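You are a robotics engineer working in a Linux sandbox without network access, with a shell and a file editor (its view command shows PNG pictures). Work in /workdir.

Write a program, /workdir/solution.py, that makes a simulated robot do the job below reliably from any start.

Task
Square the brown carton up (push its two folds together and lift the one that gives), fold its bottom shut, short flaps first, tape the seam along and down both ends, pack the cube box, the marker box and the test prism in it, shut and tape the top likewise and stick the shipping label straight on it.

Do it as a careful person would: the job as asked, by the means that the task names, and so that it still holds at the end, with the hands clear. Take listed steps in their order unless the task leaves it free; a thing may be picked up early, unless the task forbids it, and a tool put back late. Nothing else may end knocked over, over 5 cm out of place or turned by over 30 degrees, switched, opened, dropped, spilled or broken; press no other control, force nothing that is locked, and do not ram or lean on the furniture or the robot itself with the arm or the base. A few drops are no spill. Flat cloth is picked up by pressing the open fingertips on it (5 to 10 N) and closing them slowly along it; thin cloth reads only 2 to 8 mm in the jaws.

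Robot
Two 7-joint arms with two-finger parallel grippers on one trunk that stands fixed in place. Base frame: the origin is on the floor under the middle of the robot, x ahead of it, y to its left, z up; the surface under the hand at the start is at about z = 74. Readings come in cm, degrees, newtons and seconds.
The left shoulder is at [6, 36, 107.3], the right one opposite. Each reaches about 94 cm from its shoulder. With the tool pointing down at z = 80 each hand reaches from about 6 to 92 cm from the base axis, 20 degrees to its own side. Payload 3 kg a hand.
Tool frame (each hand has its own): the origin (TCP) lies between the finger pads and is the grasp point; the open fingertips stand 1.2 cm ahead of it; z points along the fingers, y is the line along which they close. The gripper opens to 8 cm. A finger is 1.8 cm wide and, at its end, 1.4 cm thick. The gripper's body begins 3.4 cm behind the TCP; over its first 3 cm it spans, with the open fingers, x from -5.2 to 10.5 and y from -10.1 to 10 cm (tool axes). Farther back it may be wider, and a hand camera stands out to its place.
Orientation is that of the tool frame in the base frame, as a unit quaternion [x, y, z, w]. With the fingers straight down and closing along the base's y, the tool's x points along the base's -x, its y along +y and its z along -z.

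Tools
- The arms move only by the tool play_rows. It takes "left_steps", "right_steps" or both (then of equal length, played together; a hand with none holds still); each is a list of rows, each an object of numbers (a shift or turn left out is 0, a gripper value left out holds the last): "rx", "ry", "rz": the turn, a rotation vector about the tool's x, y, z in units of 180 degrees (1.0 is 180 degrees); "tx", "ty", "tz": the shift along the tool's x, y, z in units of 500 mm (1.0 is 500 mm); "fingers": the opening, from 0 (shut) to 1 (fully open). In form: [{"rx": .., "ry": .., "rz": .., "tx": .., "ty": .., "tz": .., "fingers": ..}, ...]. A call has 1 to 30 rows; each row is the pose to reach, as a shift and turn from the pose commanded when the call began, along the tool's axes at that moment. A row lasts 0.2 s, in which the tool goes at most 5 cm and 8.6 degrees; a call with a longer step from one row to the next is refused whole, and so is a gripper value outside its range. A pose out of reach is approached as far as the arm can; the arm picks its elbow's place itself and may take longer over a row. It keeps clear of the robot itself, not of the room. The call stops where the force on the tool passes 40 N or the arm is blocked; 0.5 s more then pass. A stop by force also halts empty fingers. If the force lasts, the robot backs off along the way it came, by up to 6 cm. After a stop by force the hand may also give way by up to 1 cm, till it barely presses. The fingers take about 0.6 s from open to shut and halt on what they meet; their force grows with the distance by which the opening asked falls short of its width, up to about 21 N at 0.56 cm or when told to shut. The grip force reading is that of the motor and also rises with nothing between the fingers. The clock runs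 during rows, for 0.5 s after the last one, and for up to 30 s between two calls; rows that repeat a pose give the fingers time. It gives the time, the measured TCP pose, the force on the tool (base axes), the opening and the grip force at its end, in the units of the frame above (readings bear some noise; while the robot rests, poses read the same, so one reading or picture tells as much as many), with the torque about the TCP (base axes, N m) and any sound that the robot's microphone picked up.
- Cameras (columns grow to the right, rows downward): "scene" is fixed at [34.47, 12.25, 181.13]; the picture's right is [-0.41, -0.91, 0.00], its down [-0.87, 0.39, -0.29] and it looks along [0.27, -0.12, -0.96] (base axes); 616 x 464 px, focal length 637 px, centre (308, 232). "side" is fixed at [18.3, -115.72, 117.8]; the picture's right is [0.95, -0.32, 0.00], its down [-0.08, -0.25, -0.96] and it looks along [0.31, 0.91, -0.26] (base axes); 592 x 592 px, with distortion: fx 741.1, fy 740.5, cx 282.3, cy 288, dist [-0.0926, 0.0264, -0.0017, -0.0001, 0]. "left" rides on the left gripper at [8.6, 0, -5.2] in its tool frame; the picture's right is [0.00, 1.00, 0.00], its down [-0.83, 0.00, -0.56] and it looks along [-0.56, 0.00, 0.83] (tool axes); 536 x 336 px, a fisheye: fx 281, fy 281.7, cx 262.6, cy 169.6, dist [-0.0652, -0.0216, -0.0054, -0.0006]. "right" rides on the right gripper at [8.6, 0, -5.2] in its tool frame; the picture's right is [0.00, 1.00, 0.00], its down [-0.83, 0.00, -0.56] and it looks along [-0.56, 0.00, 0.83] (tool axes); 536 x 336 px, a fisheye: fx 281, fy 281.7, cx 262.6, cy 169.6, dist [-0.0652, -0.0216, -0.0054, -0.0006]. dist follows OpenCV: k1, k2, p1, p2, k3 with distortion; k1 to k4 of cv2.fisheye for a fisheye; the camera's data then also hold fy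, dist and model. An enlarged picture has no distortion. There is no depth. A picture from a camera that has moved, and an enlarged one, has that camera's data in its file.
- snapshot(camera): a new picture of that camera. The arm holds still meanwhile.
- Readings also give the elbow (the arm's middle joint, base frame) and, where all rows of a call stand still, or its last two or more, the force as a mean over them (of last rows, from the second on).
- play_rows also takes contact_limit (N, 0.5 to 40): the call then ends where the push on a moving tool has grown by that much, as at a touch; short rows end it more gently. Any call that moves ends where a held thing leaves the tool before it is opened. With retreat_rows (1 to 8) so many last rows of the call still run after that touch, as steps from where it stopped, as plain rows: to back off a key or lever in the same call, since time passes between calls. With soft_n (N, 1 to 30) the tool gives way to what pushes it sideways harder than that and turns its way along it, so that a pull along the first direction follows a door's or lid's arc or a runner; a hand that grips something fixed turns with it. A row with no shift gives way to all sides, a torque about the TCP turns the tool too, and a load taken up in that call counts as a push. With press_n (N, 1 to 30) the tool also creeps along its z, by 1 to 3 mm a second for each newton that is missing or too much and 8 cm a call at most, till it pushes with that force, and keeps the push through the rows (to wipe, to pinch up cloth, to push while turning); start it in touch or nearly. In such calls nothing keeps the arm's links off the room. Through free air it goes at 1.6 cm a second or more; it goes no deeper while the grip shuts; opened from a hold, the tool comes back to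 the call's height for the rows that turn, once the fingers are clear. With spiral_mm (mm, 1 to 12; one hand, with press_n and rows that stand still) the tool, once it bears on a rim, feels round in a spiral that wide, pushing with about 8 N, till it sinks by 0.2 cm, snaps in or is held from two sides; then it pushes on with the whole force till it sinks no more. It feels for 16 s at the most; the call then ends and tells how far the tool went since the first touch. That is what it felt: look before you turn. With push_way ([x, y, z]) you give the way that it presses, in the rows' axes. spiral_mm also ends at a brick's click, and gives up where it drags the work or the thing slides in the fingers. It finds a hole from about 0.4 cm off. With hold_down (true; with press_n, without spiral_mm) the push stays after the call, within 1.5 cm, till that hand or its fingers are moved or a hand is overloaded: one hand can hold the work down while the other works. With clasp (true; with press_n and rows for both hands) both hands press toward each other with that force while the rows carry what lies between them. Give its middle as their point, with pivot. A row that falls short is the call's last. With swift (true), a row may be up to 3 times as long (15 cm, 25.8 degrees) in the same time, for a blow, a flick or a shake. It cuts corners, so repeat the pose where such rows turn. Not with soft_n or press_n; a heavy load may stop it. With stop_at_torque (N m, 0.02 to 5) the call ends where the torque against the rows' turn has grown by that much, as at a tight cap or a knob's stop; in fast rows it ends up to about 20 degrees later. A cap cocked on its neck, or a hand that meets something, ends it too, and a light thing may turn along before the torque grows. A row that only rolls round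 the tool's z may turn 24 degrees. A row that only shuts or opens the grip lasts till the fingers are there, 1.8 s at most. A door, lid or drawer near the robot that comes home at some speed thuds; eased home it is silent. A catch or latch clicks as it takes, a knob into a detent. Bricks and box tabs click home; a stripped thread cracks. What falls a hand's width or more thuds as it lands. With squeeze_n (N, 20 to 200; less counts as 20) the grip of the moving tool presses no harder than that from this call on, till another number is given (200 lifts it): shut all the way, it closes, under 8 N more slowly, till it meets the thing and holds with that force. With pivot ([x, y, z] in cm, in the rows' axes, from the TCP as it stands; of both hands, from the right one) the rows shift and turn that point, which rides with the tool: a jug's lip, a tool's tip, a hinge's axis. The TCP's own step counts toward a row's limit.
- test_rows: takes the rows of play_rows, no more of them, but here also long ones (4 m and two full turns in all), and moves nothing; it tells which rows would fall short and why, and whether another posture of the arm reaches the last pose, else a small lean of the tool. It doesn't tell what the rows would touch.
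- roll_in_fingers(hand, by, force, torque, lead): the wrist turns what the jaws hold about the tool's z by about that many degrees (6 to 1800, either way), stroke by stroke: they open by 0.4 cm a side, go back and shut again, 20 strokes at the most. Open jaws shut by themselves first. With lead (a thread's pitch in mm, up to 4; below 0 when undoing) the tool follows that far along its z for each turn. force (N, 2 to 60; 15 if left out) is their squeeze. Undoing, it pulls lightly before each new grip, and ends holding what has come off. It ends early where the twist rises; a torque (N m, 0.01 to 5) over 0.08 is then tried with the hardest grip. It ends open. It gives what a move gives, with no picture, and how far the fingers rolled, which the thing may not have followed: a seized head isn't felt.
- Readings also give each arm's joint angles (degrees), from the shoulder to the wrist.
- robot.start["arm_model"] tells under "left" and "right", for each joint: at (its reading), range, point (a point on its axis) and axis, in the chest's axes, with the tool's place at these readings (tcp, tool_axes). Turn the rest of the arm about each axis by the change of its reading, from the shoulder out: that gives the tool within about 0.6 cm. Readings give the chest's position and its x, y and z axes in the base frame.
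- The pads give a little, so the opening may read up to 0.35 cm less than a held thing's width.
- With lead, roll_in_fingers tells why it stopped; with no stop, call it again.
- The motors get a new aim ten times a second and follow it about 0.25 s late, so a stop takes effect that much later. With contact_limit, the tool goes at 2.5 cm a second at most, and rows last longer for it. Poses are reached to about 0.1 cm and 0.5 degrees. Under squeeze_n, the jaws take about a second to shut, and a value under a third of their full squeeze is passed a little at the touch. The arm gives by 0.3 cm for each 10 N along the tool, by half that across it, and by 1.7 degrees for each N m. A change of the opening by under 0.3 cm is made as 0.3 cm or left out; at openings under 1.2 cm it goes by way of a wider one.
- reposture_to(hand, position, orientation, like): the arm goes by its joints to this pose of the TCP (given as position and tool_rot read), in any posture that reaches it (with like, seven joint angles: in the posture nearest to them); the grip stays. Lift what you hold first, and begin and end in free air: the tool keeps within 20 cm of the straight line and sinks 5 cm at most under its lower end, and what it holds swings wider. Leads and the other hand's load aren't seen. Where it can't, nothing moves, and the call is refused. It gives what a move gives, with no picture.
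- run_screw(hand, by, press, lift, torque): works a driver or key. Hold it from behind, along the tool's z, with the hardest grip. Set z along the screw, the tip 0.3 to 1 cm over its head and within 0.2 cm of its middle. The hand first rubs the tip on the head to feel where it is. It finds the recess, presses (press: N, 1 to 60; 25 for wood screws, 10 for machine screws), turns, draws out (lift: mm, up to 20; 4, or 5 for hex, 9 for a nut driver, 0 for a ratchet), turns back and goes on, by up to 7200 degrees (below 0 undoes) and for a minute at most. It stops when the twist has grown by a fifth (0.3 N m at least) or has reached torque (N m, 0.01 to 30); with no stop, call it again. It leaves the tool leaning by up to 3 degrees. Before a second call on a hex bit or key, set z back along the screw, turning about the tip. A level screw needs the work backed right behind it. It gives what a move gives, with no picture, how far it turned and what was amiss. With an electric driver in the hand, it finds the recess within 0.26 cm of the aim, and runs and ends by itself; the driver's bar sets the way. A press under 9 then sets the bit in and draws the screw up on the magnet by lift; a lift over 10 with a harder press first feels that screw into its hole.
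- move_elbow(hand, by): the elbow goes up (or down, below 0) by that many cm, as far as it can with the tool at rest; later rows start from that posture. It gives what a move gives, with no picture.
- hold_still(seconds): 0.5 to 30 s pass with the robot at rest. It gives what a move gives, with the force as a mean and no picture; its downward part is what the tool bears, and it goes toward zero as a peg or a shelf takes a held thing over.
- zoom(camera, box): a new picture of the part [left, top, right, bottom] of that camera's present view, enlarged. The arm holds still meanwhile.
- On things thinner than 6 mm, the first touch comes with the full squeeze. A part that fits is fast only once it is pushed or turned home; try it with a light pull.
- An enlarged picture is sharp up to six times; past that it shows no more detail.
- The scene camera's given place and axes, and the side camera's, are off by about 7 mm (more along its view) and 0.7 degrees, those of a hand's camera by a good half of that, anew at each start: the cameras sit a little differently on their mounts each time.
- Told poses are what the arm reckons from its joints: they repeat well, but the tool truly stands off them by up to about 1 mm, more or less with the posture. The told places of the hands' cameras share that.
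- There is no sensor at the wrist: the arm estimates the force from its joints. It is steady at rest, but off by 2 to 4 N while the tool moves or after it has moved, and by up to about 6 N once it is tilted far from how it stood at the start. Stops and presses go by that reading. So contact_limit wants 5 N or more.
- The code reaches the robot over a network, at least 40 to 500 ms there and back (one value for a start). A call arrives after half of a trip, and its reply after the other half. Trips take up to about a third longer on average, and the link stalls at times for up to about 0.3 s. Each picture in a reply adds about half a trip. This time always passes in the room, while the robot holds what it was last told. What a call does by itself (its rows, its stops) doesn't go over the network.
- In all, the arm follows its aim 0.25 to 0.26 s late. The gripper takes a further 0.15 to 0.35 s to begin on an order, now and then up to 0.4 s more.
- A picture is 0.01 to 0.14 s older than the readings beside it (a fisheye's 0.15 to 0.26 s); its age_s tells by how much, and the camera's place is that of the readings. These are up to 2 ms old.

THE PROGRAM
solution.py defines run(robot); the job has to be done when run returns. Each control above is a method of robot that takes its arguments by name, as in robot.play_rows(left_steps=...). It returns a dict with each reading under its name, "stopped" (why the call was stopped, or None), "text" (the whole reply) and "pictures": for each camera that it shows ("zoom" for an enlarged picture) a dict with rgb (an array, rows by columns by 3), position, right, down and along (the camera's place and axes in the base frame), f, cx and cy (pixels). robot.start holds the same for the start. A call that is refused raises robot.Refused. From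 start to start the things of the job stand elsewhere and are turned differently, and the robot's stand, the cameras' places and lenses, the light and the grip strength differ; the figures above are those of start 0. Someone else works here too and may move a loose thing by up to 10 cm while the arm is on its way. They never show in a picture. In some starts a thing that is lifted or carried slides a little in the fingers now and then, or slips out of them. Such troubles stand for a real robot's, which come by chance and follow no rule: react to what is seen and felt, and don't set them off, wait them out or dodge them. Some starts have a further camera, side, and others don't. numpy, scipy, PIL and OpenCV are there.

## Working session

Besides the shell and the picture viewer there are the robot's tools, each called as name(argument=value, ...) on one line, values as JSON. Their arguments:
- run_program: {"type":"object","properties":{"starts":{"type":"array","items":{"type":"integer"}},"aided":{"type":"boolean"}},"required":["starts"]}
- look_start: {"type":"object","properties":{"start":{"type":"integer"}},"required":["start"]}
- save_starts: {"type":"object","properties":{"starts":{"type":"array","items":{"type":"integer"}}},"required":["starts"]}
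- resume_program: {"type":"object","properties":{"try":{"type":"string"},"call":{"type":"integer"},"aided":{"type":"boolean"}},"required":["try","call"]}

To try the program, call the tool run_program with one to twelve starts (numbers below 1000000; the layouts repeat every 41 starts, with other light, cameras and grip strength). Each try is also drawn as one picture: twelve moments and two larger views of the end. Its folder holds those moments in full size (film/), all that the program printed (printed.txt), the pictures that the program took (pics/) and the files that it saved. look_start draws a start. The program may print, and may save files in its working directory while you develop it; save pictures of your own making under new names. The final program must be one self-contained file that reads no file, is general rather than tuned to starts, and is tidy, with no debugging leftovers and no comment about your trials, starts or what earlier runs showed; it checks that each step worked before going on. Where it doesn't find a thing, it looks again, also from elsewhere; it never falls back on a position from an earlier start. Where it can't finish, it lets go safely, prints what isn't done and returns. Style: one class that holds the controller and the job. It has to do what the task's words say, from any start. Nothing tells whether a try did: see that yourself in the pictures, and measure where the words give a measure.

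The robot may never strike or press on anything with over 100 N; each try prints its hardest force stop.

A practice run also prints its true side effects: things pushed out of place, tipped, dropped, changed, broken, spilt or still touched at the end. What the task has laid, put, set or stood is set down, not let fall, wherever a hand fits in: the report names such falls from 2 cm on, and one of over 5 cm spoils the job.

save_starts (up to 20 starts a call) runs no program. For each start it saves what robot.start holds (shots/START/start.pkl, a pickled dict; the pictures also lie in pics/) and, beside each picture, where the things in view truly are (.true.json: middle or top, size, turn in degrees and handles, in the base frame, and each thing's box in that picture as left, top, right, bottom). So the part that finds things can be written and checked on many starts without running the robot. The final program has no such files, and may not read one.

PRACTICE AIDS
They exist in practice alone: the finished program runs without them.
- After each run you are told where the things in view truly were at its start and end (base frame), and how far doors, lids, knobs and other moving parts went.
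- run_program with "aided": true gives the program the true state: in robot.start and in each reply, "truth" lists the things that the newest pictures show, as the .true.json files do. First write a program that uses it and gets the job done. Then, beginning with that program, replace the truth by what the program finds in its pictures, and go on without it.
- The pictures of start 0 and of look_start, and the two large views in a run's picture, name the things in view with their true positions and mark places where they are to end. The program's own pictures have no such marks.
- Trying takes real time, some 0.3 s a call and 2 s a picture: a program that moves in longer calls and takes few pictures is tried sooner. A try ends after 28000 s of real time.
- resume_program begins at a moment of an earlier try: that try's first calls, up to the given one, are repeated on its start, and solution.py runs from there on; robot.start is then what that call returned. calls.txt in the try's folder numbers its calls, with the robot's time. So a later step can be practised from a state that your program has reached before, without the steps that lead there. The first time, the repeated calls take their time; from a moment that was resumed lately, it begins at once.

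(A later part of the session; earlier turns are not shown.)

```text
truly, at the end (base frame, cm): brown carton middle [59.3, -12.5, 79.3], turned -73.0 degrees; cube box middle [48.9, -7.4, 76.2], turned 16.0 degrees; brown carton inside top [51.4, -14.9, 74.8], turned -73.0 degrees; marker box middle [50.8, -15.5, 76.3], turned 6.0 degrees; test prism middle [50.1, -16.7, 79.7], turned -81.0 degrees; shipping label middle [55.2, -13.8, 84.5], turned -163.0 degrees; brown carton right top flap middle [53.5, -21.9, 83.9], turned to 90.0 degrees (shut 90.0, open 0.0); brown carton back top flap middle [47.6, -16.5, 84.3], turned to 89.9 degrees (shut 90.0, open 0.0); brown carton left top flap middle [49.5, -8.2, 83.9], turned to 89.9 degrees (shut 90.0, open 0.0); brown carton left wall middle [48.2, -4.4, 79.2], turned to 88.2 degrees (shut 90.0, open 0.0); brown carton right wall middle [54.8, -25.8, 79.2], turned to 88.2 degrees (shut 90.0, open 0.0); brown carton back wall middle [43.8, -17.7, 79.2], turned to 91.8 degrees (shut 90.0, open 0.0); brown carton front top flap middle [55.4, -13.7, 84.3], turned to 90.2 degrees (shut 90.0, open 0.0)
truly, parts that move: brown carton back bottom flap turns from 90 (shut) to 0 (open) degrees: 0 at the start, -93.8 to 90.3 on the way, 89.9 at the end; brown carton front bottom flap turns from 90 (shut) to 0 (open) degrees: 0 at the start, -90.4 to 90.3 on the way, 89.9 at the end; brown carton left bottom flap turns from 90 (shut) to 0 (open) degrees: 0 at the start, 0 to 152.7 on the way, 89.7 at the end; brown carton right bottom flap turns from 90 (shut) to 0 (open) degrees: -0 at the start, -0 to 151.3 on the way, 89.7 at the end; brown carton back wall turns from 90 (shut) to 0 (open) degrees: 178 at the start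, 45 to 178 on the way, 91.8 at the end; brown carton left wall turns from 90 (shut) to 0 (open) degrees: 2 at the start, 2 to 135 on the way, 88.2 at the end; brown carton right wall turns from 90 (shut) to 0 (open) degrees: 2 at the start, 2 to 135 on the way, 88.2 at the end; brown carton back top flap turns from 90 (shut) to 0 (open) degrees: 0 at the start, -88.8 to 90.3 on the way, 89.9 at the end
skew -0.2 true [ 0.   3.8 10.5] 0
done: survey 11, room 44, square 62, stand 89, splay 99, short 130, long 144, tape 209, turn 240, pack 325, short2 357, long2 386, tape2 452, label 488, tidy 507

start 10: the program ran to its end; ended at 1310 s after 500 calls; force stops 0; side effects: none; picture: runs/080_start10/film.png
truly, at the start (base frame, cm): brown carton middle [66.0, -8.2, 74.2], turned -106.0 degrees; cube box middle [49.8, 18.8, 75.5], turned 70.0 degrees; brown carton inside top [61.7, -7.0, 82.3], turned -106.0 degrees; marker box middle [67.4, 18.0, 75.7], turned 10.0 degrees; test prism middle [65.1, 33.9, 75.8], turned -64.0 degrees; shipping label middle [78.0, 20.0, 81.5], turned -90.0 degrees; brown carton back wall middle [61.6, -23.6, 75.1], turned to 178.0 degrees (shut 90.0, open 0.0); brown carton back top flap middle [70.4, -26.0, 75.1], turned to 0.0 degrees (shut 90.0, open 0.0); brown carton right wall middle [60.8, -26.5, 74.5], turned to 2.0 degrees (shut 90.0, open 0.0); brown carton right top flap middle [69.2, -28.8, 74.5], turned to -0.0 degrees (shut 90.0, open 0.0); brown carton back bottom flap middle [52.8, -21.1, 75.1], turned to 0.0 degrees (shut 90.0, open 0.0); brown carton right bottom flap middle [52.4, -24.1, 74.5], turned to -0.0 degrees (shut 90.0, open 0.0); brown carton left wall middle [66.8, -5.3,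 74.8], turned to 2.0 degrees (shut 90.0, open 0.0); brown carton front top flap middle [74.8, -10.6, 74.2], turned to 0.0 degrees (shut 90.0, open 0.0); brown carton left top flap middle [75.2, -7.6, 74.8], turned to 0.0 degrees (shut 90.0, open 0.0); brown carton front bottom flap middle [57.2, -5.7, 74.2], turned to 0.0 degrees (shut 90.0, open 0.0)
truly, at the end (base frame, cm): brown carton middle [62.2, -11.0, 79.3], turned -73.0 degrees; cube box middle [51.2, -6.0, 76.2], turned -161.0 degrees; brown carton inside top [54.4, -13.4, 74.8], turned -73.0 degrees; marker box middle [53.8, -13.9, 76.2], turned -173.0 degrees; test prism middle [53.6, -13.9, 79.7], turned -81.0 degrees; shipping label middle [58.1, -12.5, 84.5], turned -163.0 degrees; brown carton right top flap middle [56.5, -20.5, 83.9], turned to 89.9 degrees (shut 90.0, open 0.0); brown carton back top flap middle [50.6, -15.1, 84.3], turned to 89.9 degrees (shut 90.0, open 0.0); brown carton left top flap middle [52.5, -6.9, 83.9], turned to 89.9 degrees (shut 90.0, open 0.0); brown carton left wall middle [51.1, -3.0, 79.2], turned to 88.2 degrees (shut 90.0, open 0.0); brown carton right wall middle [57.8, -24.4, 79.2], turned to 88.2 degrees (shut 90.0, open 0.0); brown carton back wall middle [46.8, -16.4, 79.2], turned to 91.8 degrees (shut 90.0, open 0.0); brown carton front top flap middle [58.4, -12.2, 84.3], turned to 90.2 degrees (shut 90.0, open 0.0); brown carton right bottom flap middle [56.5, -20.5, 74.5], turned to 89.7 degrees (shut 90.0, open 0.0)
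truly, parts that move: brown carton back wall turns from 90 (shut) to 0 (open) degrees: 178 at the start, 45 to 178 on the way, 91.8 at the end; brown carton back top flap turns from 90 (shut) to 0 (open) degrees: 0 at the start, -89 to 90.3 on the way, 89.9 at the end; brown carton right wall turns from 90 (shut) to 0 (open) degrees: 2 at the start, 2 to 135 on the way, 88.2 at the end; brown carton right top flap turns from 90 (shut) to 0 (open) degrees: -0 at the start, -2.7 to 146.5 on the way, 89.9 at the end; brown carton back bottom flap turns from 90 (shut) to 0 (open) degrees: 0 at the start, -94.8 to 90.3 on the way, 90 at the end; brown carton right bottom flap turns from 90 (shut) to 0 (open) degrees: -0 at the start, -0.1 to 151.3 on the way, 89.7 at the end; brown carton left wall turns from 90 (shut) to 0 (open) degrees: 2 at the start, 2 to 135 on the way, 88.2 at the end; brown carton front top flap turns from 90 (shut) to 0 (open) degrees: 0 at the start, -92.6 to 90.3 on the way, 90.2 at the end
skew -0.2 true [ 0.   3.9 10.5] 0
done: survey 11, room 45, square 61, stand 78, splay 88, short 116, long 131, tape 193, turn 225, pack 320, short2 351, long2 382, tape2 445, label 484, tidy 500

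start 14: the program ran to its end; ended at 1398 s after 520 calls; force stops 0; side effects: none; picture: runs/080_start14/film.png
truly, at the start (base frame, cm): brown carton middle [62.6, -5.8, 74.2], turned -97.0 degrees; cube box middle [65.2, 23.2, 75.5], turned -107.0 degrees; brown carton inside top [58.2, -5.2, 82.3], turned -97.0 degrees; marker box middle [77.7, 33.4, 75.7], turned 99.0 degrees; test prism middle [55.7, 25.1, 75.8], turned 14.0 degrees; shipping label middle [87.9, 23.6, 81.5], turned -65.0 degrees; brown carton left wall middle [63.0, -2.8, 74.8], turned to 2.0 degrees (shut 90.0, open 0.0); brown carton back wall middle [60.6, -21.7, 75.1], turned to 178.0 degrees (shut 90.0, open 0.0); brown carton left bottom flap middle [54.4, -1.7, 74.8], turned to 0.0 degrees (shut 90.0, open 0.0); brown carton front bottom flap middle [53.6, -4.6, 74.2], turned to 0.0 degrees (shut 90.0, open 0.0); brown carton back bottom flap middle [51.5, -20.5, 75.1], turned to 0.0 degrees (shut 90.0, open 0.0); brown carton left top flap middle [71.7, -4.0, 74.8], turned to 0.0 degrees (shut 90.0, open 0.0); brown carton front top flap middle [71.7, -7.0, 74.2], turned to 0.0 degrees (shut 90.0, open 0.0); brown carton back top flap middle [69.6, -22.9, 75.1], turned to 0.0 degrees (shut 90.0, open 0.0); brown carton right wall middle [60.2, -24.7, 74.5], turned to 2.0 degrees (shut 90.0, open 0.0); brown carton right bottom flap middle [51.5, -23.5, 74.5], turned to -0.0 degrees (shut 90.0, open 0.0)
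truly, at the end (base frame, cm): brown carton middle [64.3, -9.2, 79.2], turned -72.0 degrees; cube box middle [53.4, -4.2, 76.2], turned 20.0 degrees; brown carton inside top [56.5, -11.7, 74.8], turned -72.0 degrees; marker box middle [56.1, -12.0, 76.1], turned 10.0 degrees; test prism middle [56.1, -11.1, 79.6], turned 99.0 degrees; shipping label middle [60.4, -10.5, 84.5], turned -162.0 degrees; brown carton right top flap middle [58.7, -18.7, 83.9], turned to 90.0 degrees (shut 90.0, open 0.0); brown carton back top flap middle [52.7, -13.4, 84.3], turned to 89.9 degrees (shut 90.0, open 0.0); brown carton left top flap middle [54.5, -5.1, 83.9], turned to 89.9 degrees (shut 90.0, open 0.0); brown carton left wall middle [53.1, -1.3, 79.2], turned to 88.3 degrees (shut 90.0, open 0.0); brown carton right wall middle [60.0, -22.5, 79.2], turned to 88.3 degrees (shut 90.0, open 0.0); brown carton back wall middle [48.9, -14.7, 79.2], turned to 91.7 degrees (shut 90.0, open 0.0); brown carton front top flap middle [60.4, -10.4, 84.3], turned to 90.2 degrees (shut 90.0, open 0.0); brown carton right bottom flap middle [58.7, -18.7, 74.6], turned to 89.7 degrees (shut 90.0, open 0.0)
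truly, parts that move: brown carton left wall turns from 90 (shut) to 0 (open) degrees: 2 at the start, 2 to 135 on the way, 88.3 at the end; brown carton back wall turns from 90 (shut) to 0 (open) degrees: 178 at the start, 45 to 178 on the way, 91.7 at the end; brown carton left bottom flap turns from 90 (shut) to 0 (open) degrees: 0 at the start, 0 to 151.5 on the way, 89.7 at the end; brown carton front bottom flap turns from 90 (shut) to 0 (open) degrees: 0 at the start, -90.2 to 90.3 on the way, 90 at the end; brown carton back bottom flap turns from 90 (shut) to 0 (open) degrees: 0 at the start, -94.7 to 90.3 on the way, 90 at the end; brown carton left top flap turns from 90 (shut) to 0 (open) degrees: 0 at the start, 0 to 139.6 on the way, 89.9 at the end; brown carton front top flap turns from 90 (shut) to 0 (open) degrees: 0 at the start, -92.2 to 90.3 on the way, 90.2 at the end; brown carton back top flap turns from 90 (shut) to 0 (open) degrees: 0 at the start, -88.8 to 90.3 on the way, 89.9 at the end
skew -0.6 true [-0.   4.  10.5] 0
done: survey 11, room 41, square 57, stand 75, splay 85, short 114, long 129, tape 193, turn 248, pack 335, short2 367, long2 405, tape2 468, label 505, tidy 520

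start 15: the program ran to its end; ended at 1206 s after 483 calls; force stops 0; side effects: none; picture: runs/080_start15/film.png
truly, at the start (base frame, cm): brown carton middle [57.6, -7.8, 74.2], turned -90.0 degrees; cube box middle [60.1, 32.1, 75.5], turned -172.0 degrees; brown carton inside top [53.1, -7.8, 82.3], turned -90.0 degrees; marker box middle [44.2, 17.4, 75.7], turned -167.0 degrees; test prism middle [47.6, 34.9, 75.8], turned 137.0 degrees; shipping label middle [68.0, 20.0, 81.5], turned -90.0 degrees; brown carton left wall middle [57.6, -4.8, 74.8], turned to 2.0 degrees (shut 90.0, open 0.0); brown carton left top flap middle [66.4, -4.9, 74.8], turned to 0.0 degrees (shut 90.0, open 0.0); brown carton front top flap middle [66.7, -7.9, 74.2], turned to 0.0 degrees (shut 90.0, open 0.0); brown carton left bottom flap middle [48.9, -4.7, 74.8], turned to 0.0 degrees (shut 90.0, open 0.0); brown carton front bottom flap middle [48.5, -7.7, 74.2], turned to 0.0 degrees (shut 90.0, open 0.0); brown carton back wall middle [57.5, -23.8, 75.1], turned to 178.0 degrees (shut 90.0, open 0.0); brown carton back top flap middle [66.6, -23.9, 75.1], turned to 0.0 degrees (shut 90.0, open 0.0); label feeder middle [70.6, 20.0, 77.7], turned -90.0 degrees; brown carton back bottom flap middle [48.3, -23.7, 75.1], turned to 0.0 degrees (shut 90.0, open 0.0); brown carton right wall middle [57.4, -26.8, 74.5], turned to 2.0 degrees (shut 90.0, open 0.0)
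truly, at the end (base frame, cm): brown carton middle [59.1, -14.0, 79.3], turned -74.0 degrees; cube box middle [47.8, -9.0, 76.2], turned 18.0 degrees; brown carton inside top [51.2, -16.3, 74.8], turned -74.0 degrees; marker box middle [50.5, -16.7, 76.2], turned -174.0 degrees; test prism middle [50.5, -16.3, 79.7], turned 97.0 degrees; shipping label middle [55.2, -15.3, 84.5], turned -164.0 degrees; brown carton right top flap middle [53.2, -23.4, 83.9], turned to 89.9 degrees (shut 90.0, open 0.0); brown carton back top flap middle [47.4, -17.9, 84.3], turned to 89.9 degrees (shut 90.0, open 0.0); brown carton left top flap middle [49.4, -9.7, 83.9], turned to 89.9 degrees (shut 90.0, open 0.0); brown carton back wall middle [43.5, -19.0, 79.2], turned to 91.9 degrees (shut 90.0, open 0.0); brown carton right wall middle [54.4, -27.3, 79.2], turned to 88.1 degrees (shut 90.0, open 0.0); brown carton left wall middle [48.2, -5.8, 79.2], turned to 88.1 degrees (shut 90.0, open 0.0); brown carton front top flap middle [55.2, -15.2, 84.3], turned to 90.2 degrees (shut 90.0, open 0.0); red tape gun middle [54.9, -48.1, 76.9], turned 6.0 degrees; brown carton right bottom flap middle [53.2, -23.4, 74.6], turned to 89.7 degrees (shut 90.0, open 0.0)
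truly, parts that move: brown carton left wall turns from 90 (shut) to 0 (open) degrees: 2 at the start, 2 to 135 on the way, 88.1 at the end; brown carton left top flap turns from 90 (shut) to 0 (open) degrees: 0 at the start, 0 to 139.5 on the way, 89.9 at the end; brown carton front top flap turns from 90 (shut) to 0 (open) degrees: 0 at the start, -92.5 to 90.3 on the way, 90.2 at the end; brown carton left bottom flap turns from 90 (shut) to 0 (open) degrees: 0 at the start, 0 to 151.9 on the way, 89.7 at the end; brown carton front bottom flap turns from 90 (shut) to 0 (open) degrees: 0 at the start, -90.7 to 90.4 on the way, 89.9 at the end; brown carton back wall turns from 90 (shut) to 0 (open) degrees: 178 at the start, 45 to 178 on the way, 91.9 at the end; brown carton back top flap turns from 90 (shut) to 0 (open) degrees: 0 at the start, -89.3 to 90.3 on the way, 89.9 at the end; brown carton back bottom flap turns from 90 (shut) to 0 (open) degrees: 0 at the start, -94.5 to 90.3 on the way, 89.9 at the end
skew -0.3 true [-0.1  4.1 10.5] 0
done: survey 11, room 31, square 47, stand 63, splay 73, short 102, long 116, tape 174, turn 205, pack 301, short2 332, long2 362, tape2 426, label 465, tidy 483

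start 17: the program ran to its end; ended at 1460 s after 527 calls; force stops 0; side effects: none; picture: runs/080_start17/film.png
truly, at the start (base frame, cm): brown carton middle [72.9, -4.3, 74.2], turned -95.0 degrees; cube box middle [56.9, 8.7, 75.5], turned -112.0 degrees; brown carton inside top [68.4, -3.9, 82.3], turned -95.0 degrees; marker box middle [68.4, 21.8, 75.7], turned 173.0 degrees; test prism middle [61.1, 40.1, 75.8], turned 64.0 degrees; shipping label middle [87.7, 26.6, 81.5], turned -94.0 degrees; brown carton back bottom flap middle [62.4, -19.5, 75.1], turned to 0.0 degrees (shut 90.0, open 0.0); brown carton right bottom flap middle [62.5, -22.5, 74.5], turned to -0.0 degrees (shut 90.0, open 0.0); brown carton back wall middle [71.5, -20.2, 75.1], turned to 178.0 degrees (shut 90.0, open 0.0); brown carton front bottom flap middle [63.8, -3.5, 74.2], turned to 0.0 degrees (shut 90.0, open 0.0); brown carton right wall middle [71.3, -23.3, 74.5], turned to 2.0 degrees (shut 90.0, open 0.0); brown carton left bottom flap middle [64.4, -0.6, 74.8], turned to 0.0 degrees (shut 90.0, open 0.0); brown carton left wall middle [73.1, -1.3, 74.8], turned to 2.0 degrees (shut 90.0, open 0.0); brown carton back top flap middle [80.6, -21.0, 75.1], turned to 0.0 degrees (shut 90.0, open 0.0); brown carton right top flap middle [80.0, -24.0, 74.5], turned to -0.0 degrees (shut 90.0, open 0.0); brown carton front top flap middle [82.0, -5.1, 74.2], turned to 0.0 degrees (shut 90.0, open 0.0)
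truly, at the end (base frame, cm): brown carton middle [61.7, -13.8, 79.2], turned -57.0 degrees; cube box middle [50.2, -12.3, 76.2], turned -146.0 degrees; brown carton inside top [54.8, -18.3, 74.8], turned -57.0 degrees; marker box middle [54.6, -18.8, 76.2], turned -157.0 degrees; test prism middle [54.2, -18.7, 79.7], turned 116.0 degrees; shipping label middle [87.7, 26.6, 81.5], turned -94.0 degrees; brown carton back top flap middle [50.9, -21.4, 86.9], turned to 50.5 degrees (shut 90.0, open 0.0); brown carton right top flap middle [58.7, -24.5, 83.8], turned to 91.6 degrees (shut 90.0, open 0.0); brown carton front top flap middle [59.2, -15.4, 87.1], turned to 46.0 degrees (shut 90.0, open 0.0); brown carton back wall middle [48.2, -23.1, 79.2], turned to 91.8 degrees (shut 90.0, open 0.0); brown carton left top flap middle [51.2, -12.4, 84.0], turned to 88.4 degrees (shut 90.0, open 0.0); brown carton right wall middle [61.0, -27.9, 79.2], turned to 88.2 degrees (shut 90.0, open 0.0); brown carton left wall middle [48.9, -9.1, 79.2], turned to 88.2 degrees (shut 90.0, open 0.0); brown carton back bottom flap middle [51.6, -20.9, 74.2], turned to 90.0 degrees (shut 90.0, open 0.0); brown carton right bottom flap middle [58.7, -24.5, 74.5], turned to 89.7 degrees (shut 90.0, open 0.0)
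truly, parts that move: brown carton back bottom flap turns from 90 (shut) to 0 (open) degrees: 0 at the start, -94.7 to 90.3 on the way, 90 at the end; brown carton right bottom flap turns from 90 (shut) to 0 (open) degrees: -0 at the start, -0 to 151.2 on the way, 89.7 at the end; brown carton back wall turns from 90 (shut) to 0 (open) degrees: 178 at the start, 45 to 178 on the way, 91.8 at the end; brown carton front bottom flap turns from 90 (shut) to 0 (open) degrees: 0 at the start, -90.4 to 90.3 on the way, 90 at the end; brown carton right wall turns from 90 (shut) to 0 (open) degrees: 2 at the start, 2 to 135 on the way, 88.2 at the end; brown carton left bottom flap turns from 90 (shut) to 0 (open) degrees: 0 at the start, 0 to 151.4 on the way, 89.7 at the end; brown carton left wall turns from 90 (shut) to 0 (open) degrees: 2 at the start, 2 to 135 on the way, 88.2 at the end; brown carton back top flap turns from 90 (shut) to 0 (open) degrees: 0 at the start, -89.6 to 87.4 on the way, 50.5 at the end
! 376  left hand out of reach, approached as far as the arm can: row 10 (row 10: the arm would meet the other arm; short by 0.5
STOPPED 376 in sweep_long_flaps: a move was stopped (a pose is out of reach)
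! 427  left hand out of reach, approached as far as the arm can: row 10 (row 10: the arm would meet the other arm; short by 0.7
STOPPED 427 in sweep_long_flaps: a move was stopped (a pose is out of reach)
LOST C[61.7, -13.8, 79.2] y-57 t90 I[54.8, -18.3, 74.8] w[88.2] b-,90,90,- t46,92,50,88 
FAILED in long2 call 511: the carton is not as it should be
done: survey 11, room 43, square 59, stand 74, splay 84, short 113, long 127, tape 193, turn 248, pack 337, short2 370

start 18: the program ran to its end; ended at 1252 s after 509 calls; force stops 0; side effects: none; picture: runs/080_start18/film.png
truly, at the start (base frame, cm): brown carton middle [59.9, -7.2, 74.2], turned -84.0 degrees; cube box middle [61.7, 32.4, 75.5], turned -111.0 degrees; brown carton inside top [55.5, -7.7, 82.3], turned -84.0 degrees; marker box middle [42.9, 13.5, 75.7], turned 134.0 degrees; test prism middle [55.0, 18.2, 75.8], turned 20.0 degrees; shipping label middle [68.0, 20.0, 81.5], turned -90.0 degrees; brown carton left bottom flap middle [50.9, -5.2, 74.8], turned to 0.0 degrees (shut 90.0, open 0.0); brown carton front bottom flap middle [50.8, -8.2, 74.2], turned to 0.0 degrees (shut 90.0, open 0.0); brown carton left wall middle [59.6, -4.2, 74.8], turned to 2.0 degrees (shut 90.0, open 0.0); brown carton back bottom flap middle [52.6, -24.1, 75.1], turned to 0.0 degrees (shut 90.0, open 0.0); brown carton back wall middle [61.7, -23.1, 75.1], turned to 178.0 degrees (shut 90.0, open 0.0); brown carton right bottom flap middle [53.3, -27.1, 74.5], turned to -0.0 degrees (shut 90.0, open 0.0); label feeder middle [70.6, 20.0, 77.7], turned -90.0 degrees; brown carton right wall middle [62.0, -26.1, 74.5], turned to 2.0 degrees (shut 90.0, open 0.0); brown carton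 left top flap middle [68.3, -3.3, 74.8], turned to 0.0 degrees (shut 90.0, open 0.0); brown carton front top flap middle [69.0, -6.2, 74.2], turned to 0.0 degrees (shut 90.0, open 0.0)
truly, at the end (base frame, cm): brown carton middle [58.0, -13.2, 79.3], turned -73.0 degrees; cube box middle [47.5, -8.0, 76.2], turned -161.0 degrees; brown carton inside top [50.3, -15.6, 74.8], turned -73.0 degrees; marker box middle [49.8, -16.0, 76.2], turned -173.0 degrees; test prism middle [49.9, -15.0, 79.7], turned -83.0 degrees; shipping label middle [54.0, -14.4, 84.5], turned -164.0 degrees; brown carton right top flap middle [52.3, -22.7, 83.9], turned to 89.9 degrees (shut 90.0, open 0.0); brown carton back top flap middle [46.5, -17.3, 84.3], turned to 89.9 degrees (shut 90.0, open 0.0); brown carton left top flap middle [48.3, -9.0, 83.9], turned to 89.9 degrees (shut 90.0, open 0.0); brown carton left wall middle [47.0, -5.2, 79.2], turned to 88.2 degrees (shut 90.0, open 0.0); brown carton right wall middle [53.6, -26.5, 79.2], turned to 88.2 degrees (shut 90.0, open 0.0); brown carton back wall middle [42.6, -18.5, 79.2], turned to 91.8 degrees (shut 90.0, open 0.0); brown carton front top flap middle [54.2, -14.4, 84.3], turned to 90.2 degrees (shut 90.0, open 0.0); red tape gun middle [54.8, -48.1, 76.9], turned 6.0 degrees; brown carton right bottom flap middle [52.3, -22.7, 74.6], turned to 89.7 degrees (shut 90.0, open 0.0)
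truly, parts that move: brown carton left bottom flap turns from 90 (shut) to 0 (open) degrees: 0 at the start, 0 to 149.2 on the way, 89.7 at the end; brown carton front bottom flap turns from 90 (shut) to 0 (open) degrees: 0 at the start, -90.2 to 90.3 on the way, 89.9 at the end; brown carton left wall turns from 90 (shut) to 0 (open) degrees: 2 at the start, 2 to 135 on the way, 88.2 at the end; brown carton back bottom flap turns from 90 (shut) to 0 (open) degrees: 0 at the start, -94.1 to 90.3 on the way, 89.9 at the end; brown carton back wall turns from 90 (shut) to 0 (open) degrees: 178 at the start, 45 to 178 on the way, 91.8 at the end; brown carton right bottom flap turns from 90 (shut) to 0 (open) degrees: -0 at the start, -0.1 to 150.6 on the way, 89.7 at the end; brown carton right wall turns from 90 (shut) to 0 (open) degrees: 2 at the start, 2 to 135 on the way, 88.2 at the end; brown carton left top flap turns from 90 (shut) to 0 (open) degrees: 0 at the start, 0 to 139.4 on the way, 89.9 at the end
skew -0.6 true [-0.2  3.9 10.5] -1
done: survey 11, room 42, square 58, stand 85, splay 95, short 124, long 138, tape 197, turn 228, pack 327, short2 358, long2 387, tape2 452, label 491, tidy 509

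start 19: the program ran to its end; ended at 1297 s after 500 calls; force stops 0; side effects: none; picture: runs/080_start19/film.png
truly, at the start (base frame, cm): cube box middle [47.7, 25.2, 75.5], turned -9.0 degrees; brown carton inside top [58.1, 2.5, 82.3], turned -91.0 degrees; marker box middle [64.5, 21.3, 75.7], turned 140.0 degrees; test prism middle [59.7, 37.1, 75.8], turned -178.0 degrees; shipping label middle [69.2, 40.1, 81.5], turned -88.0 degrees; brown carton back bottom flap middle [53.0, -13.3, 75.1], turned to 0.0 degrees (shut 90.0, open 0.0); brown carton right bottom flap middle [53.4, -16.3, 74.5], turned to -0.0 degrees (shut 90.0, open 0.0); brown carton back wall middle [62.2, -13.5, 75.1], turned to 178.0 degrees (shut 90.0, open 0.0); brown carton right wall middle [62.1, -16.6, 74.5], turned to 2.0 degrees (shut 90.0, open 0.0); brown carton front bottom flap middle [53.4, 2.7, 74.2], turned to 0.0 degrees (shut 90.0, open 0.0); brown carton left bottom flap middle [53.9, 5.7, 74.8], turned to 0.0 degrees (shut 90.0, open 0.0); brown carton back top flap middle [71.3, -13.8, 75.1], turned to 0.0 degrees (shut 90.0, open 0.0); brown carton left wall middle [62.6, 5.4, 74.8], turned to 2.0 degrees (shut 90.0, open 0.0); brown carton right top flap middle [70.8, -16.8, 74.5], turned to -0.0 degrees (shut 90.0, open 0.0); brown carton front top flap middle [71.7, 2.2, 74.2], turned to 0.0 degrees (shut 90.0, open 0.0); brown carton left top flap middle [71.4, 5.2, 74.8], turned to 0.0 degrees (shut 90.0, open 0.0)
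truly, at the end (base frame, cm): brown carton middle [58.4, -10.7, 79.2], turned -69.0 degrees; cube box middle [48.0, -6.2, 76.2], turned 22.0 degrees; brown carton inside top [50.8, -13.6, 74.8], turned -69.0 degrees; marker box middle [49.9, -14.5, 76.3], turned -170.0 degrees; test prism middle [49.5, -15.7, 79.8], turned -79.0 degrees; shipping label middle [54.3, -12.1, 84.5], turned -159.0 degrees; brown carton left top flap middle [48.4, -7.2, 83.9], turned to 89.9 degrees (shut 90.0, open 0.0); brown carton right top flap middle [53.3, -20.6, 83.9], turned to 89.9 degrees (shut 90.0, open 0.0); brown carton back top flap middle [47.1, -15.6, 84.3], turned to 89.9 degrees (shut 90.0, open 0.0); brown carton left wall middle [46.8, -3.5, 79.2], turned to 88.1 degrees (shut 90.0, open 0.0); brown carton back wall middle [43.3, -17.1, 79.2], turned to 91.9 degrees (shut 90.0, open 0.0); brown carton right wall middle [54.9, -24.3, 79.2], turned to 88.1 degrees (shut 90.0, open 0.0); brown carton front top flap middle [54.6, -12.1, 84.3], turned to 90.2 degrees (shut 90.0, open 0.0); brown carton left bottom flap middle [48.4, -7.2, 74.5], turned to 89.7 degrees (shut 90.0, open 0.0)
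truly, parts that move: brown carton back bottom flap turns from 90 (shut) to 0 (open) degrees: 0 at the start, -93.7 to 90.3 on the way, 90 at the end; brown carton right bottom flap turns from 90 (shut) to 0 (open) degrees: -0 at the start, -0.1 to 150.9 on the way, 89.7 at the end; brown carton back wall turns from 90 (shut) to 0 (open) degrees: 178 at the start, 45 to 178 on the way, 91.9 at the end; brown carton right wall turns from 90 (shut) to 0 (open) degrees: 2 at the start, 2 to 135 on the way, 88.1 at the end; brown carton front bottom flap turns from 90 (shut) to 0 (open) degrees: 0 at the start, -90.4 to 90.4 on the way, 90 at the end; brown carton left bottom flap turns from 90 (shut) to 0 (open) degrees: 0 at the start, 0 to 150.3 on the way, 89.7 at the end; brown carton back top flap turns from 90 (shut) to 0 (open) degrees: 0 at the start, -89.1 to 90.3 on the way, 89.9 at the end; brown carton left wall turns from 90 (shut) to 0 (open) degrees: 2 at the start, 2 to 135 on the way, 88.1 at the end
skew -0.5 true [-0.2  3.9 10.5] -1
done: survey 11, room 44, square 60, stand 77, splay 87, short 116, long 129, tape 193, turn 224, pack 319, short2 350, long2 379, tape2 442, label 480, tidy 500
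```

```bash
cd /workdir; ls; wc -l src/*.py; ls runs | tail -15; cat mk
```

```text
__pycache__
aid.py
dev.py
dry.py
ed.py
ex0.py
ex1.py
ex2.py
ex3.py
fl.py
gn.py
kp.py
ks.py
lay.py
lib.py
mk
mont.py
old
ortho.py
pics
plan.py
runs
shots
slow.py
solution.py
sq.py
src
st.py
start0
su.py
sw.py
t1.py
t2.py
tab.json
v
vt.py
wrap.py
x1.py
   256 src/a_head.py
   248 src/b_vision.py
   339 src/c_robot.py
   393 src/d_look.py
   265 src/e_square.py
   153 src/f_fold.py
   326 src/g_tape.py
   158 src/h_pack.py
   111 src/i_label.py
    57 src/y_run.py
  2306 total
077_start6
078_start39
079_start39
080_start10
080_start14
080_start15
080_start17
080_start18
080_start19
080_start3
080_start42
080_start46
080_start7
080_start73
080_start9
#!/usr/bin/env python
"""./mk [first=STAGE] [last=STAGE] [from=RUNDIR:STAGE] [quiet] [final] [extra.py]"""
import sys,glob,base64,pickle,types
o=dict(a.split('=') if '=' in a else (a,1) for a in sys.argv[1:])
src=''.join(open(f).read() for f in sorted(glob.glob('/workdir/src/*.py')))
if 'final' not in o:
    st=None
    if 'from' in o:
        d,s=o['from'].split(':'); d=glob.glob(f'/workdir/runs/{d}*')[0]; S=pickle.load(open(f'{d}/state_{s}.pkl','rb'))
        for c in S['camera'].values(): c.rgb=c.rgb*0
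        import zlib
        st=base64.b64encode(zlib.compress(pickle.dumps(S))).decode(); print('resume',d.split('/')[-1],'call',S['ncall'])
    src+=open('/workdir/aid.py').read().replace('base64.b64decode(STATE)','__import__("zlib").decompress(base64.b64decode(STATE))')
    src+=f'\nFIRST,LAST,STATE,LOUD,LOUDPLAN,HOVER={o.get("first")!r},{o.get("last")!r},{st!r},{"quiet" not in o},{"plans" in o},{"hover" in o}\n'
    for k in o:
        if k.endswith('.py'): src+=open('/workdir/'+k).read()
compile(src,'solution.py','exec'); open('/workdir/solution.py','w').write(src)
```

```bash
cd /workdir; tail -40 runs/080_start73/log.txt | cut -c1-260; echo ------; grep -n "stage\|STAGE\|==" runs/080_start17/log.txt | head -30 | cut -c1-200
```

```text
           ~~~~~~~~~~~~~~~~~^^^^^^^^^^^^
  File "solution.py", line 593, in attempt
    action(*arguments, **named)
    ~~~~~~^^^^^^^^^^^^^^^^^^^^^
  File "solution.py", line 2392, in told
    try: action(*a, **k)
         ~~~~~~^^^^^^^^^
  File "solution.py", line 2082, in take_item
    grasp = self.hover_over_item(name)
  File "solution.py", line 2065, in hover_over_item
    self.prepare(*(ways or ({"left": [shifted(self.at_item(name, before, end), 13 * Z)]} for end in (1, -1))))
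    ~~~~~~~~~~~~^^^^^^^^^^^^^^^^^^^^^^^^^^^^^^^^^^^^^^^^^^^^^^^^^^^^^^^^^^^^^^^^^^^^^^^^^^^^^^^^^^^^^^^^^^^^^^
  File "solution.py", line 2368, in prepare
    best = CartonJob.prepare(self, *choices)
  File "solution.py", line 713, in prepare
    raise RuntimeError("the arms have no posture for the next move")
RuntimeError: the arms have no posture for the next move
266 play t660 l[ 45.9  14.  115. ] F[ 0.9  3.3 -2.1] g0.00 q[ 22 -23   5 132   7  64 -35] r[ 45.9 -32.  115. ] F[-0.7 -1.6  1.1] g2.50 q[  9 -32  -5 139   4  68 -55]
267 play t662 l[ 45.9  14.  115. ] F[ 0.9  3.3 -2.1] g2.50 q[ 22 -23   5 132   7  64 -35] r[ 45.9 -32.  115. ] F[-0.7 -1.6  1.1] g2.50 q[  9 -32  -5 139   4  68 -55]
## plan ['right'] 2.0 [array([ -9,  42, -11,  67,  -6,  92, -33])]
268 repo t664 l[ 45.9  14.  115. ] F[ 0.5  2.  -1.1] g2.50 q[ 22 -23   5 132   7  64 -35] r[ 61.4 -44.2 112.2] F[-0.2 -0.1  0.9] g2.50 q[  2   5 -10 103   0  80 -44]
269 repo t666 l[ 45.9  14.  115. ] F[ 0.3  0.6 -2.3] g2.50 q[ 22 -23   5 132   7  64 -35] r[ 69.2 -59.3  99.3] F[-0.2 -0.5  0.3] g2.50 q[ -8  42 -13  67  -5  92 -33]
270 hold t667 l[ 45.9  14.  115. ] F[ 0.5  0.5 -1.8] g2.50 q[ 22 -23   5 132   7  64 -35] r[ 69.2 -59.3  99.2] F[-0.3 -1.2  0. ] g2.50 q[ -8  42 -13  67  -5  91 -34]
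## plan ['right'] 2.1 [array([-55,  69,  68,  70, -65, 102,  -7])]
## plan ['right'] 3.2 [array([ 18,  62, -56,  73,  31,  86, -50])]
272 repo t669 l[ 45.9  13.9 115. ] F[ 1.7  1.7 -0.3] g2.50 q[ 22 -23   5 132   7  64 -35] r[ 68.1 -76.9 122.6] F[-0.2  1.1  0.1] g2.50 q[-37  33  14  54 -28  84 -18]
273 repo t671 l[ 45.8  14.  115. ] F[ 1.9  2.1 -1.2] g2.50 q[ 22 -23   5 132   7  64 -35] r[ 75.8 -50.6 116.1] F[-1.   0.2  0.4] g2.50 q[-35  35  47  69 -55  90 -35]
274 repo t673 l[ 45.9  14.  115. ] F[ 1.7  2.4 -0.6] g2.50 q[ 22 -23   5 132   7  64 -35] r[ 68.9 -59.5  89.2] F[0.3 0.1 0.8] g2.50 q[-54  69  68  70 -65 102  -7]
275 play t675 l[ 45.9  14.  115. ] F[ 2.5  1.8 -0.8] g2.50 q[ 22 -23   5 132   7  64 -35] r[ 68.9 -59.4  77.2] F[-0.4  1.2  0.8] g5.50 q[-52  78  61  68 -69  93  -7]
276 play t677 l[ 45.9  14.  115. ] F[ 2.6  1.6 -0.7] g2.50 q[ 22 -23   5 132   7  64 -35] r[ 68.9 -59.4  77.2] F[-0.8  0.8  1.2] g2.18 q[-52  78  61  68 -69  93  -7]
277 play t684 l[ 45.9  14.  115. ] F[2.6 1.7 0.1] g2.50 q[ 22 -23   5 132   7  64 -35] r[ 59.3 -61.5  77.2] F[-1.6  0.6  1.1] g2.18 q[ -89   64   59  120 -107   38 -113]
278 play t688 l[ 45.9  14.  115. ] F[ 1.5  2.2 -0.8] g2.50 q[ 22 -23   5 132   7  64 -35] r[ 66.1 -50.   77.2] F[-0.9 -1.3  1.8] g2.18 q[ -78   70   60  115  -98   34 -145]
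279 play t690 l[ 45.9  14.  115. ] F[ 1.4  2.  -0.6] g2.50 q[ 22 -23   5 132   7  64 -35] r[ 66.  -50.   77.2] F[-0.8 -2.1  1.6] g5.50 q[ -78   70   60  115  -98   34 -144]
280 play t691 l[ 45.9  14.  115. ] F[ 1.2  2.1 -0.9] g2.50 q[ 22 -23   5 132   7  64 -35] r[ 66.1 -50.   86.2] F[-0.9 -2.  -1. ] g5.50 q[ -83   62   69  120  -87   37 -150]
## plan ['right'] 0.8 [array([ -92,   61,   87,  121,  -75,   51, -156])]
281 repo t692 l[ 45.9  14.  115. ] F[1.8 1.6 0.5] g2.50 q[ 22 -23   5 132   7  64 -35] r[ 66.1 -50.   99.2] F[-1.4 -1.3 -0.8] g5.50 q[ -92   58   86  121  -73   49 -157]
282 hold t694 l[ 45.9  14.  115. ] F[1.9 1.8 0.6] g2.50 q[ 22 -23   5 132   7  64 -35] r[ 66.1 -50.   99.2] F[-2.  -0.9 -0.2] g5.50 q[ -92   58   86  121  -73   49 -157]
284 repo t696 l[ 45.8  14.1 115. ] F[ 1.   2.1 -0.1] g2.50 q[ 22 -23   5 132   7  64 -35] r[ 58.9 -42.1  87.3] F[ 0.6 -1.3  2.1] g5.50 q[ -66   34   62  126  -52   53 -132]
285 repo t697 l[ 45.9  14.1 115. ] F[1.7 2.7 0.2] g2.50 q[ 22 -23   5 132   7  64 -35] r[ 53.9 -42.2  90.8] F[0.1 1.6 0.9] g5.50 q[ -40   13   39  130  -33   58 -107]
286 repo t699 l[ 45.8  14.  115. ] F[ 3.1  2.8 -0.7] g2.50 q[ 22 -23   5 132   7  64 -35] r[ 45.8 -32.  115. ] F[-1.6 -1.6  1.3] g5.50 q[  9 -32  -5 139   4  68 -55]
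------
7:## == survey call 11 t 15 cpu 4
42:## == room call 43 t 86 cpu 2
59:## == square call 59 t 161 cpu 2
82:## == stand call 74 t 198 cpu 2
94:## == splay call 84 t 224 cpu 2
124:## == short call 113 t 320 cpu 2
141:## == long call 127 t 368 cpu 3
218:## == tape call 193 t 565 cpu 4
307:## == turn call 248 t 695 cpu 11
411:## == pack call 337 t 913 cpu 5
445:## == short2 call 370 t 1017 cpu 2
```

```bash
cd /workdir; cat src/h_pack.py
```

```text
    # ------------------------------------------------------------ packing

    @staticmethod
    def at_item(name, item, end):
        """The tool's pose when it holds the item, with the camera raised over that end (1 or -1) of it."""
        return item.at + Z * PACKING[name].grip, frame(leaning(-end * item.u, PACKING_LEAN), x=end * item.u)

    def ways_to_take(self, name, item, margin):
        """The left hand's ways down to the item that are in reach and leave that much room for hand and item."""
        length, width, boxes = *ITEMS[name][:2], self.boxes(name)
        half_rim = ((-length / 2, width / 2), (length / 2, width / 2), (-1, width / 2 + 2.5), (1, width / 2 + 2.5))
        rim = [(x, y * side, z) for x, y in half_rim for side in (-1, 1) for z in (1.5, FEEDER_HEIGHT)]
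        if min(distance_to(item.at + rim @ item.axes.T, box).min() for box in boxes) < margin - 0.3:
            return []
        grasps = [self.at_item(name, item, end) for end in (1, -1)]
        ways = [{"left": [shifted(grasp, 13 * Z), grasp]} for grasp in grasps if hand_gap([grasp], boxes) > margin]
        return [way for way in ways if self.plan(**way)[0] < 25]

    def way_to_free_place(self, name):
        """The shortest clear way over the table to a place where the item can be taken, or None."""
        item, half, boxes = self.items[name], vec(*ITEMS[name][:2]) / 2, self.boxes(name)
        room = min(self.footprint_gap(item, -half, half, boxes), 0.5) - 0.1
        shoulder = self.arm["left"].point[1]
        reach = max(np.linalg.norm(item.at - shoulder), 82)
        moves = [(far, by) for far in (3, 5, 7, 10, 14) for by in (0, 30, -30, 60, -60, 90, -90)]
        for far, by in sorted(moves, key=lambda move: move[0] + abs(move[1]) / 7):
            for shift in disc(0, 0, far, 0)[::2]:
                way = [place(*(item.at + share * shift)[:2], item.yaw + share * by) for share in np.linspace(0, 1, 6)]
                if (self.on_table(way[-1].at - 4 * X + 3 * Y) and np.linalg.norm(way[-1].at - shoulder) < reach
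                        and self.ways_to_take(name, way[-1], 1.2)
                        and min(self.footprint_gap(spot, -half, half, boxes) for spot in way) > room):
                    return way
        return None

    def drag_item(self, name, way):
        """Press both fingertips on the item and slide it along the way."""
        length, width, height = ITEMS[name][:3]

        def path(yaw):
            opening = np.interp(abs(sin(yaw)), (0.5, 1), (0, length - 4))
            steps = [(way[0], -4, 8), (way[0], 0, 1), *((spot, 0, -0.35) for spot in way), (way[-1], 0, 1),
                     (way[-1], -4, 8)]
            return [(spot.at + (back, 0, height + TIP + up), frame(-Z, x=turn(Z, yaw) @ spot.u), opening)
                    for spot, back, up in steps]

        paths = [path(yaw) for yaw in (90, -90, 0, 180, 30, -30, 150, -150)]
        paths.sort(key=lambda path: -min(hand_gap(path, self.boxes(name)), 0.2))
        poses = self.first_in_reach([{"left": path} for path in paths])["left"]
        self.prepare({"left": poses})
        self.move(step=2, left=poses[:2])
        self.move(step=0.3, left=poses[2:3])
        self.move(step=0.6, swing=5, left=poses[3:-1])
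        self.note_item(name, way[-1])
        self.move(step=2, left=[(*poses[-1][:2], 8)])

    def in_carton(self, along, height, roll=0.0):
        """The tool's pose in the carton: the camera over the near long wall, the wrist clear of the short flap.

        A roll swings the fingers toward the near end.
        """
        carton = self.carton
        away = turn(Z, -12) @ carton.v
        return (carton.at + carton.u * along - 0.7 * carton.v + Z * height,
                turn(away, roll) @ frame(leaning(away, PACKING_LEAN), x=-away))

    def look_for_item(self, name):
        """Search the left part of the table from several places."""
        for x, y in ((0, 14), (0, 30), (16, 22), (0, -5)):
            axes = frame(leaning(X, 15), x=-X)
            self.prepare({"left": [(vec(max(self.near_edge + 14, 50) + x, y, TABLE + 34), axes)]})
            self.wait(0.5)
            item = self.find_item([self.picture("left")], name)
            if item:
                return self.note_item(name, item)
        raise Unseen(f"the {name} is not to be seen")

    def hover_over_item(self, name):
        """Bring the left hand over the item, as it lies now; gives the pose that takes it."""
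        for margin in (0.3, 0.3, 0.3, 0.3, 0, -1, -2, -3):
            if name not in self.items:
                self.look_for_item(name)
            before = self.items[name]
            ways = self.ways_to_take(name, before, margin)
            self.prepare(*(ways or ({"left": [shifted(self.at_item(name, before, end), 13 * Z)]} for end in (1, -1))))
            self.wait(0.5)
            item = self.find_item([self.picture("left")], name)
            if item is None:
                del self.items[name]
                continue
            self.note_item(name, item)
            if np.linalg.norm(item.at - before.at) < 1 and abs(wrap(item.yaw - before.yaw, 180)) < 10:
                if ways:
                    return self.at_item(name, item, np.sign(item.u @ self.aim["left"][1][:, 0]))
                way = self.way_to_free_place(name)
                if way:
                    self.drag_item(name, way)
        raise Stopped(f"the {name} does not lie still")

    def take_item(self, name):
        length, width = ITEMS[name][:2]
        grasp = self.hover_over_item(name)
        self.move(step=2.5, left=[(*shifted(grasp, 5 * Z), min(width + 3, 8))])
        self.move(step=0.5, options={"contact_limit": 10}, left=[grasp])
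        self.grip(left=0)
        if not -0.8 < self.opening("left") - width < 0.4:
            self.grip(left=8)
            raise Stopped(f"the {name} is not in the hand")
        along = grasp[1].T @ self.items.pop(name).u
        self.carry("left", name, [(along * length * share, 3) for share in (-0.3, 0, 0.3)])
        self.withdraw(left=14 * Z)

    def stow_item(self, name):
        """Set the held item down in the carton; one that goes to the end is pushed on, to make room for the next."""
        spot, carton = PACKING[name], self.carton
        height = spot.floor + spot.grip * cos(spot.roll) + ITEMS[name][1] / 2 * sin(spot.roll) + 0.2
        path = [self.in_carton(0, 26), self.in_carton(0, 14), self.in_carton(0, height + 3),
                self.in_carton(spot.along, height + 1.5, spot.roll), self.in_carton(spot.along, height, spot.roll)]
        push = [self.in_carton(0, 6.5), self.in_carton(1.7, 6, -13), self.in_carton(1.7, 3.5, -13),
                self.in_carton(0.4, 3.4)]
        solids = standing_at(carton.shape[::3] + carton.shape[2::3], *carton.at[:2], carton.yaw)
        self.things["carton"] = [slab(solid) for solid in solids]
        self.prepare({"left": path + push * (spot.roll > 0)})
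        self.move(step=0.5, swing=3, options={"contact_limit": 15}, left=path[1:-1])
        self.try_move(step=0.3, options={"contact_limit": 8}, left=path[-1:])
        self.carry("left")
        self.grip(left=ITEMS[name][1] + 0.9)
        self.move(step=1, swing=4, left=path[:1:-1])
        if spot.roll:
            self.move(step=1, swing=4, left=[(*pose, 0) for pose in push[:2]])
            self.try_move(step=0.4, options={"contact_limit": 8}, left=push[2:3])
            self.move(step=0.4, swing=2, left=[(*push[3], 2)] + [(*push[3], opening) for opening in range(3, 9)])
            self.grip(left=6)
        self.move(step=2, left=path[1::-1])

    def lies_in_carton(self, name):
        """Look down into the carton for the item's colour."""
        carton = self.carton
        self.prepare({"left": [(carton.at - 2 * carton.v + 33 * Z, frame(leaning(carton.v, 25), x=-carton.v))]})
        self.grip(left=8)
        view = self.picture("left")
        floor = np.stack(np.meshgrid(np.arange(-10, 10, 0.5), np.arange(-7, 7, 0.5), [4]), -1)[:, :, 0]
        return sample(colour_mask(view, *ITEMS[name][3]),
                      project(view, carton.at + floor @ carton.axes.T)).sum() / 4 > 8

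    def pack_item(self, name):
        for _ in range(5):
            if self.held["left"] or self.attempt(self.take_item, name):
                self.attempt(self.stow_item, name)
                self.look_at_upright(self.lower, self.carton.flaps)
                if not self.held["left"] and self.lies_in_carton(name):
                    return
        raise RuntimeError(f"the {name} could not be packed")

    def pack(self):
        self.spread_long_flaps()
        for name in PACKING:
            self.pack_item(name)
```

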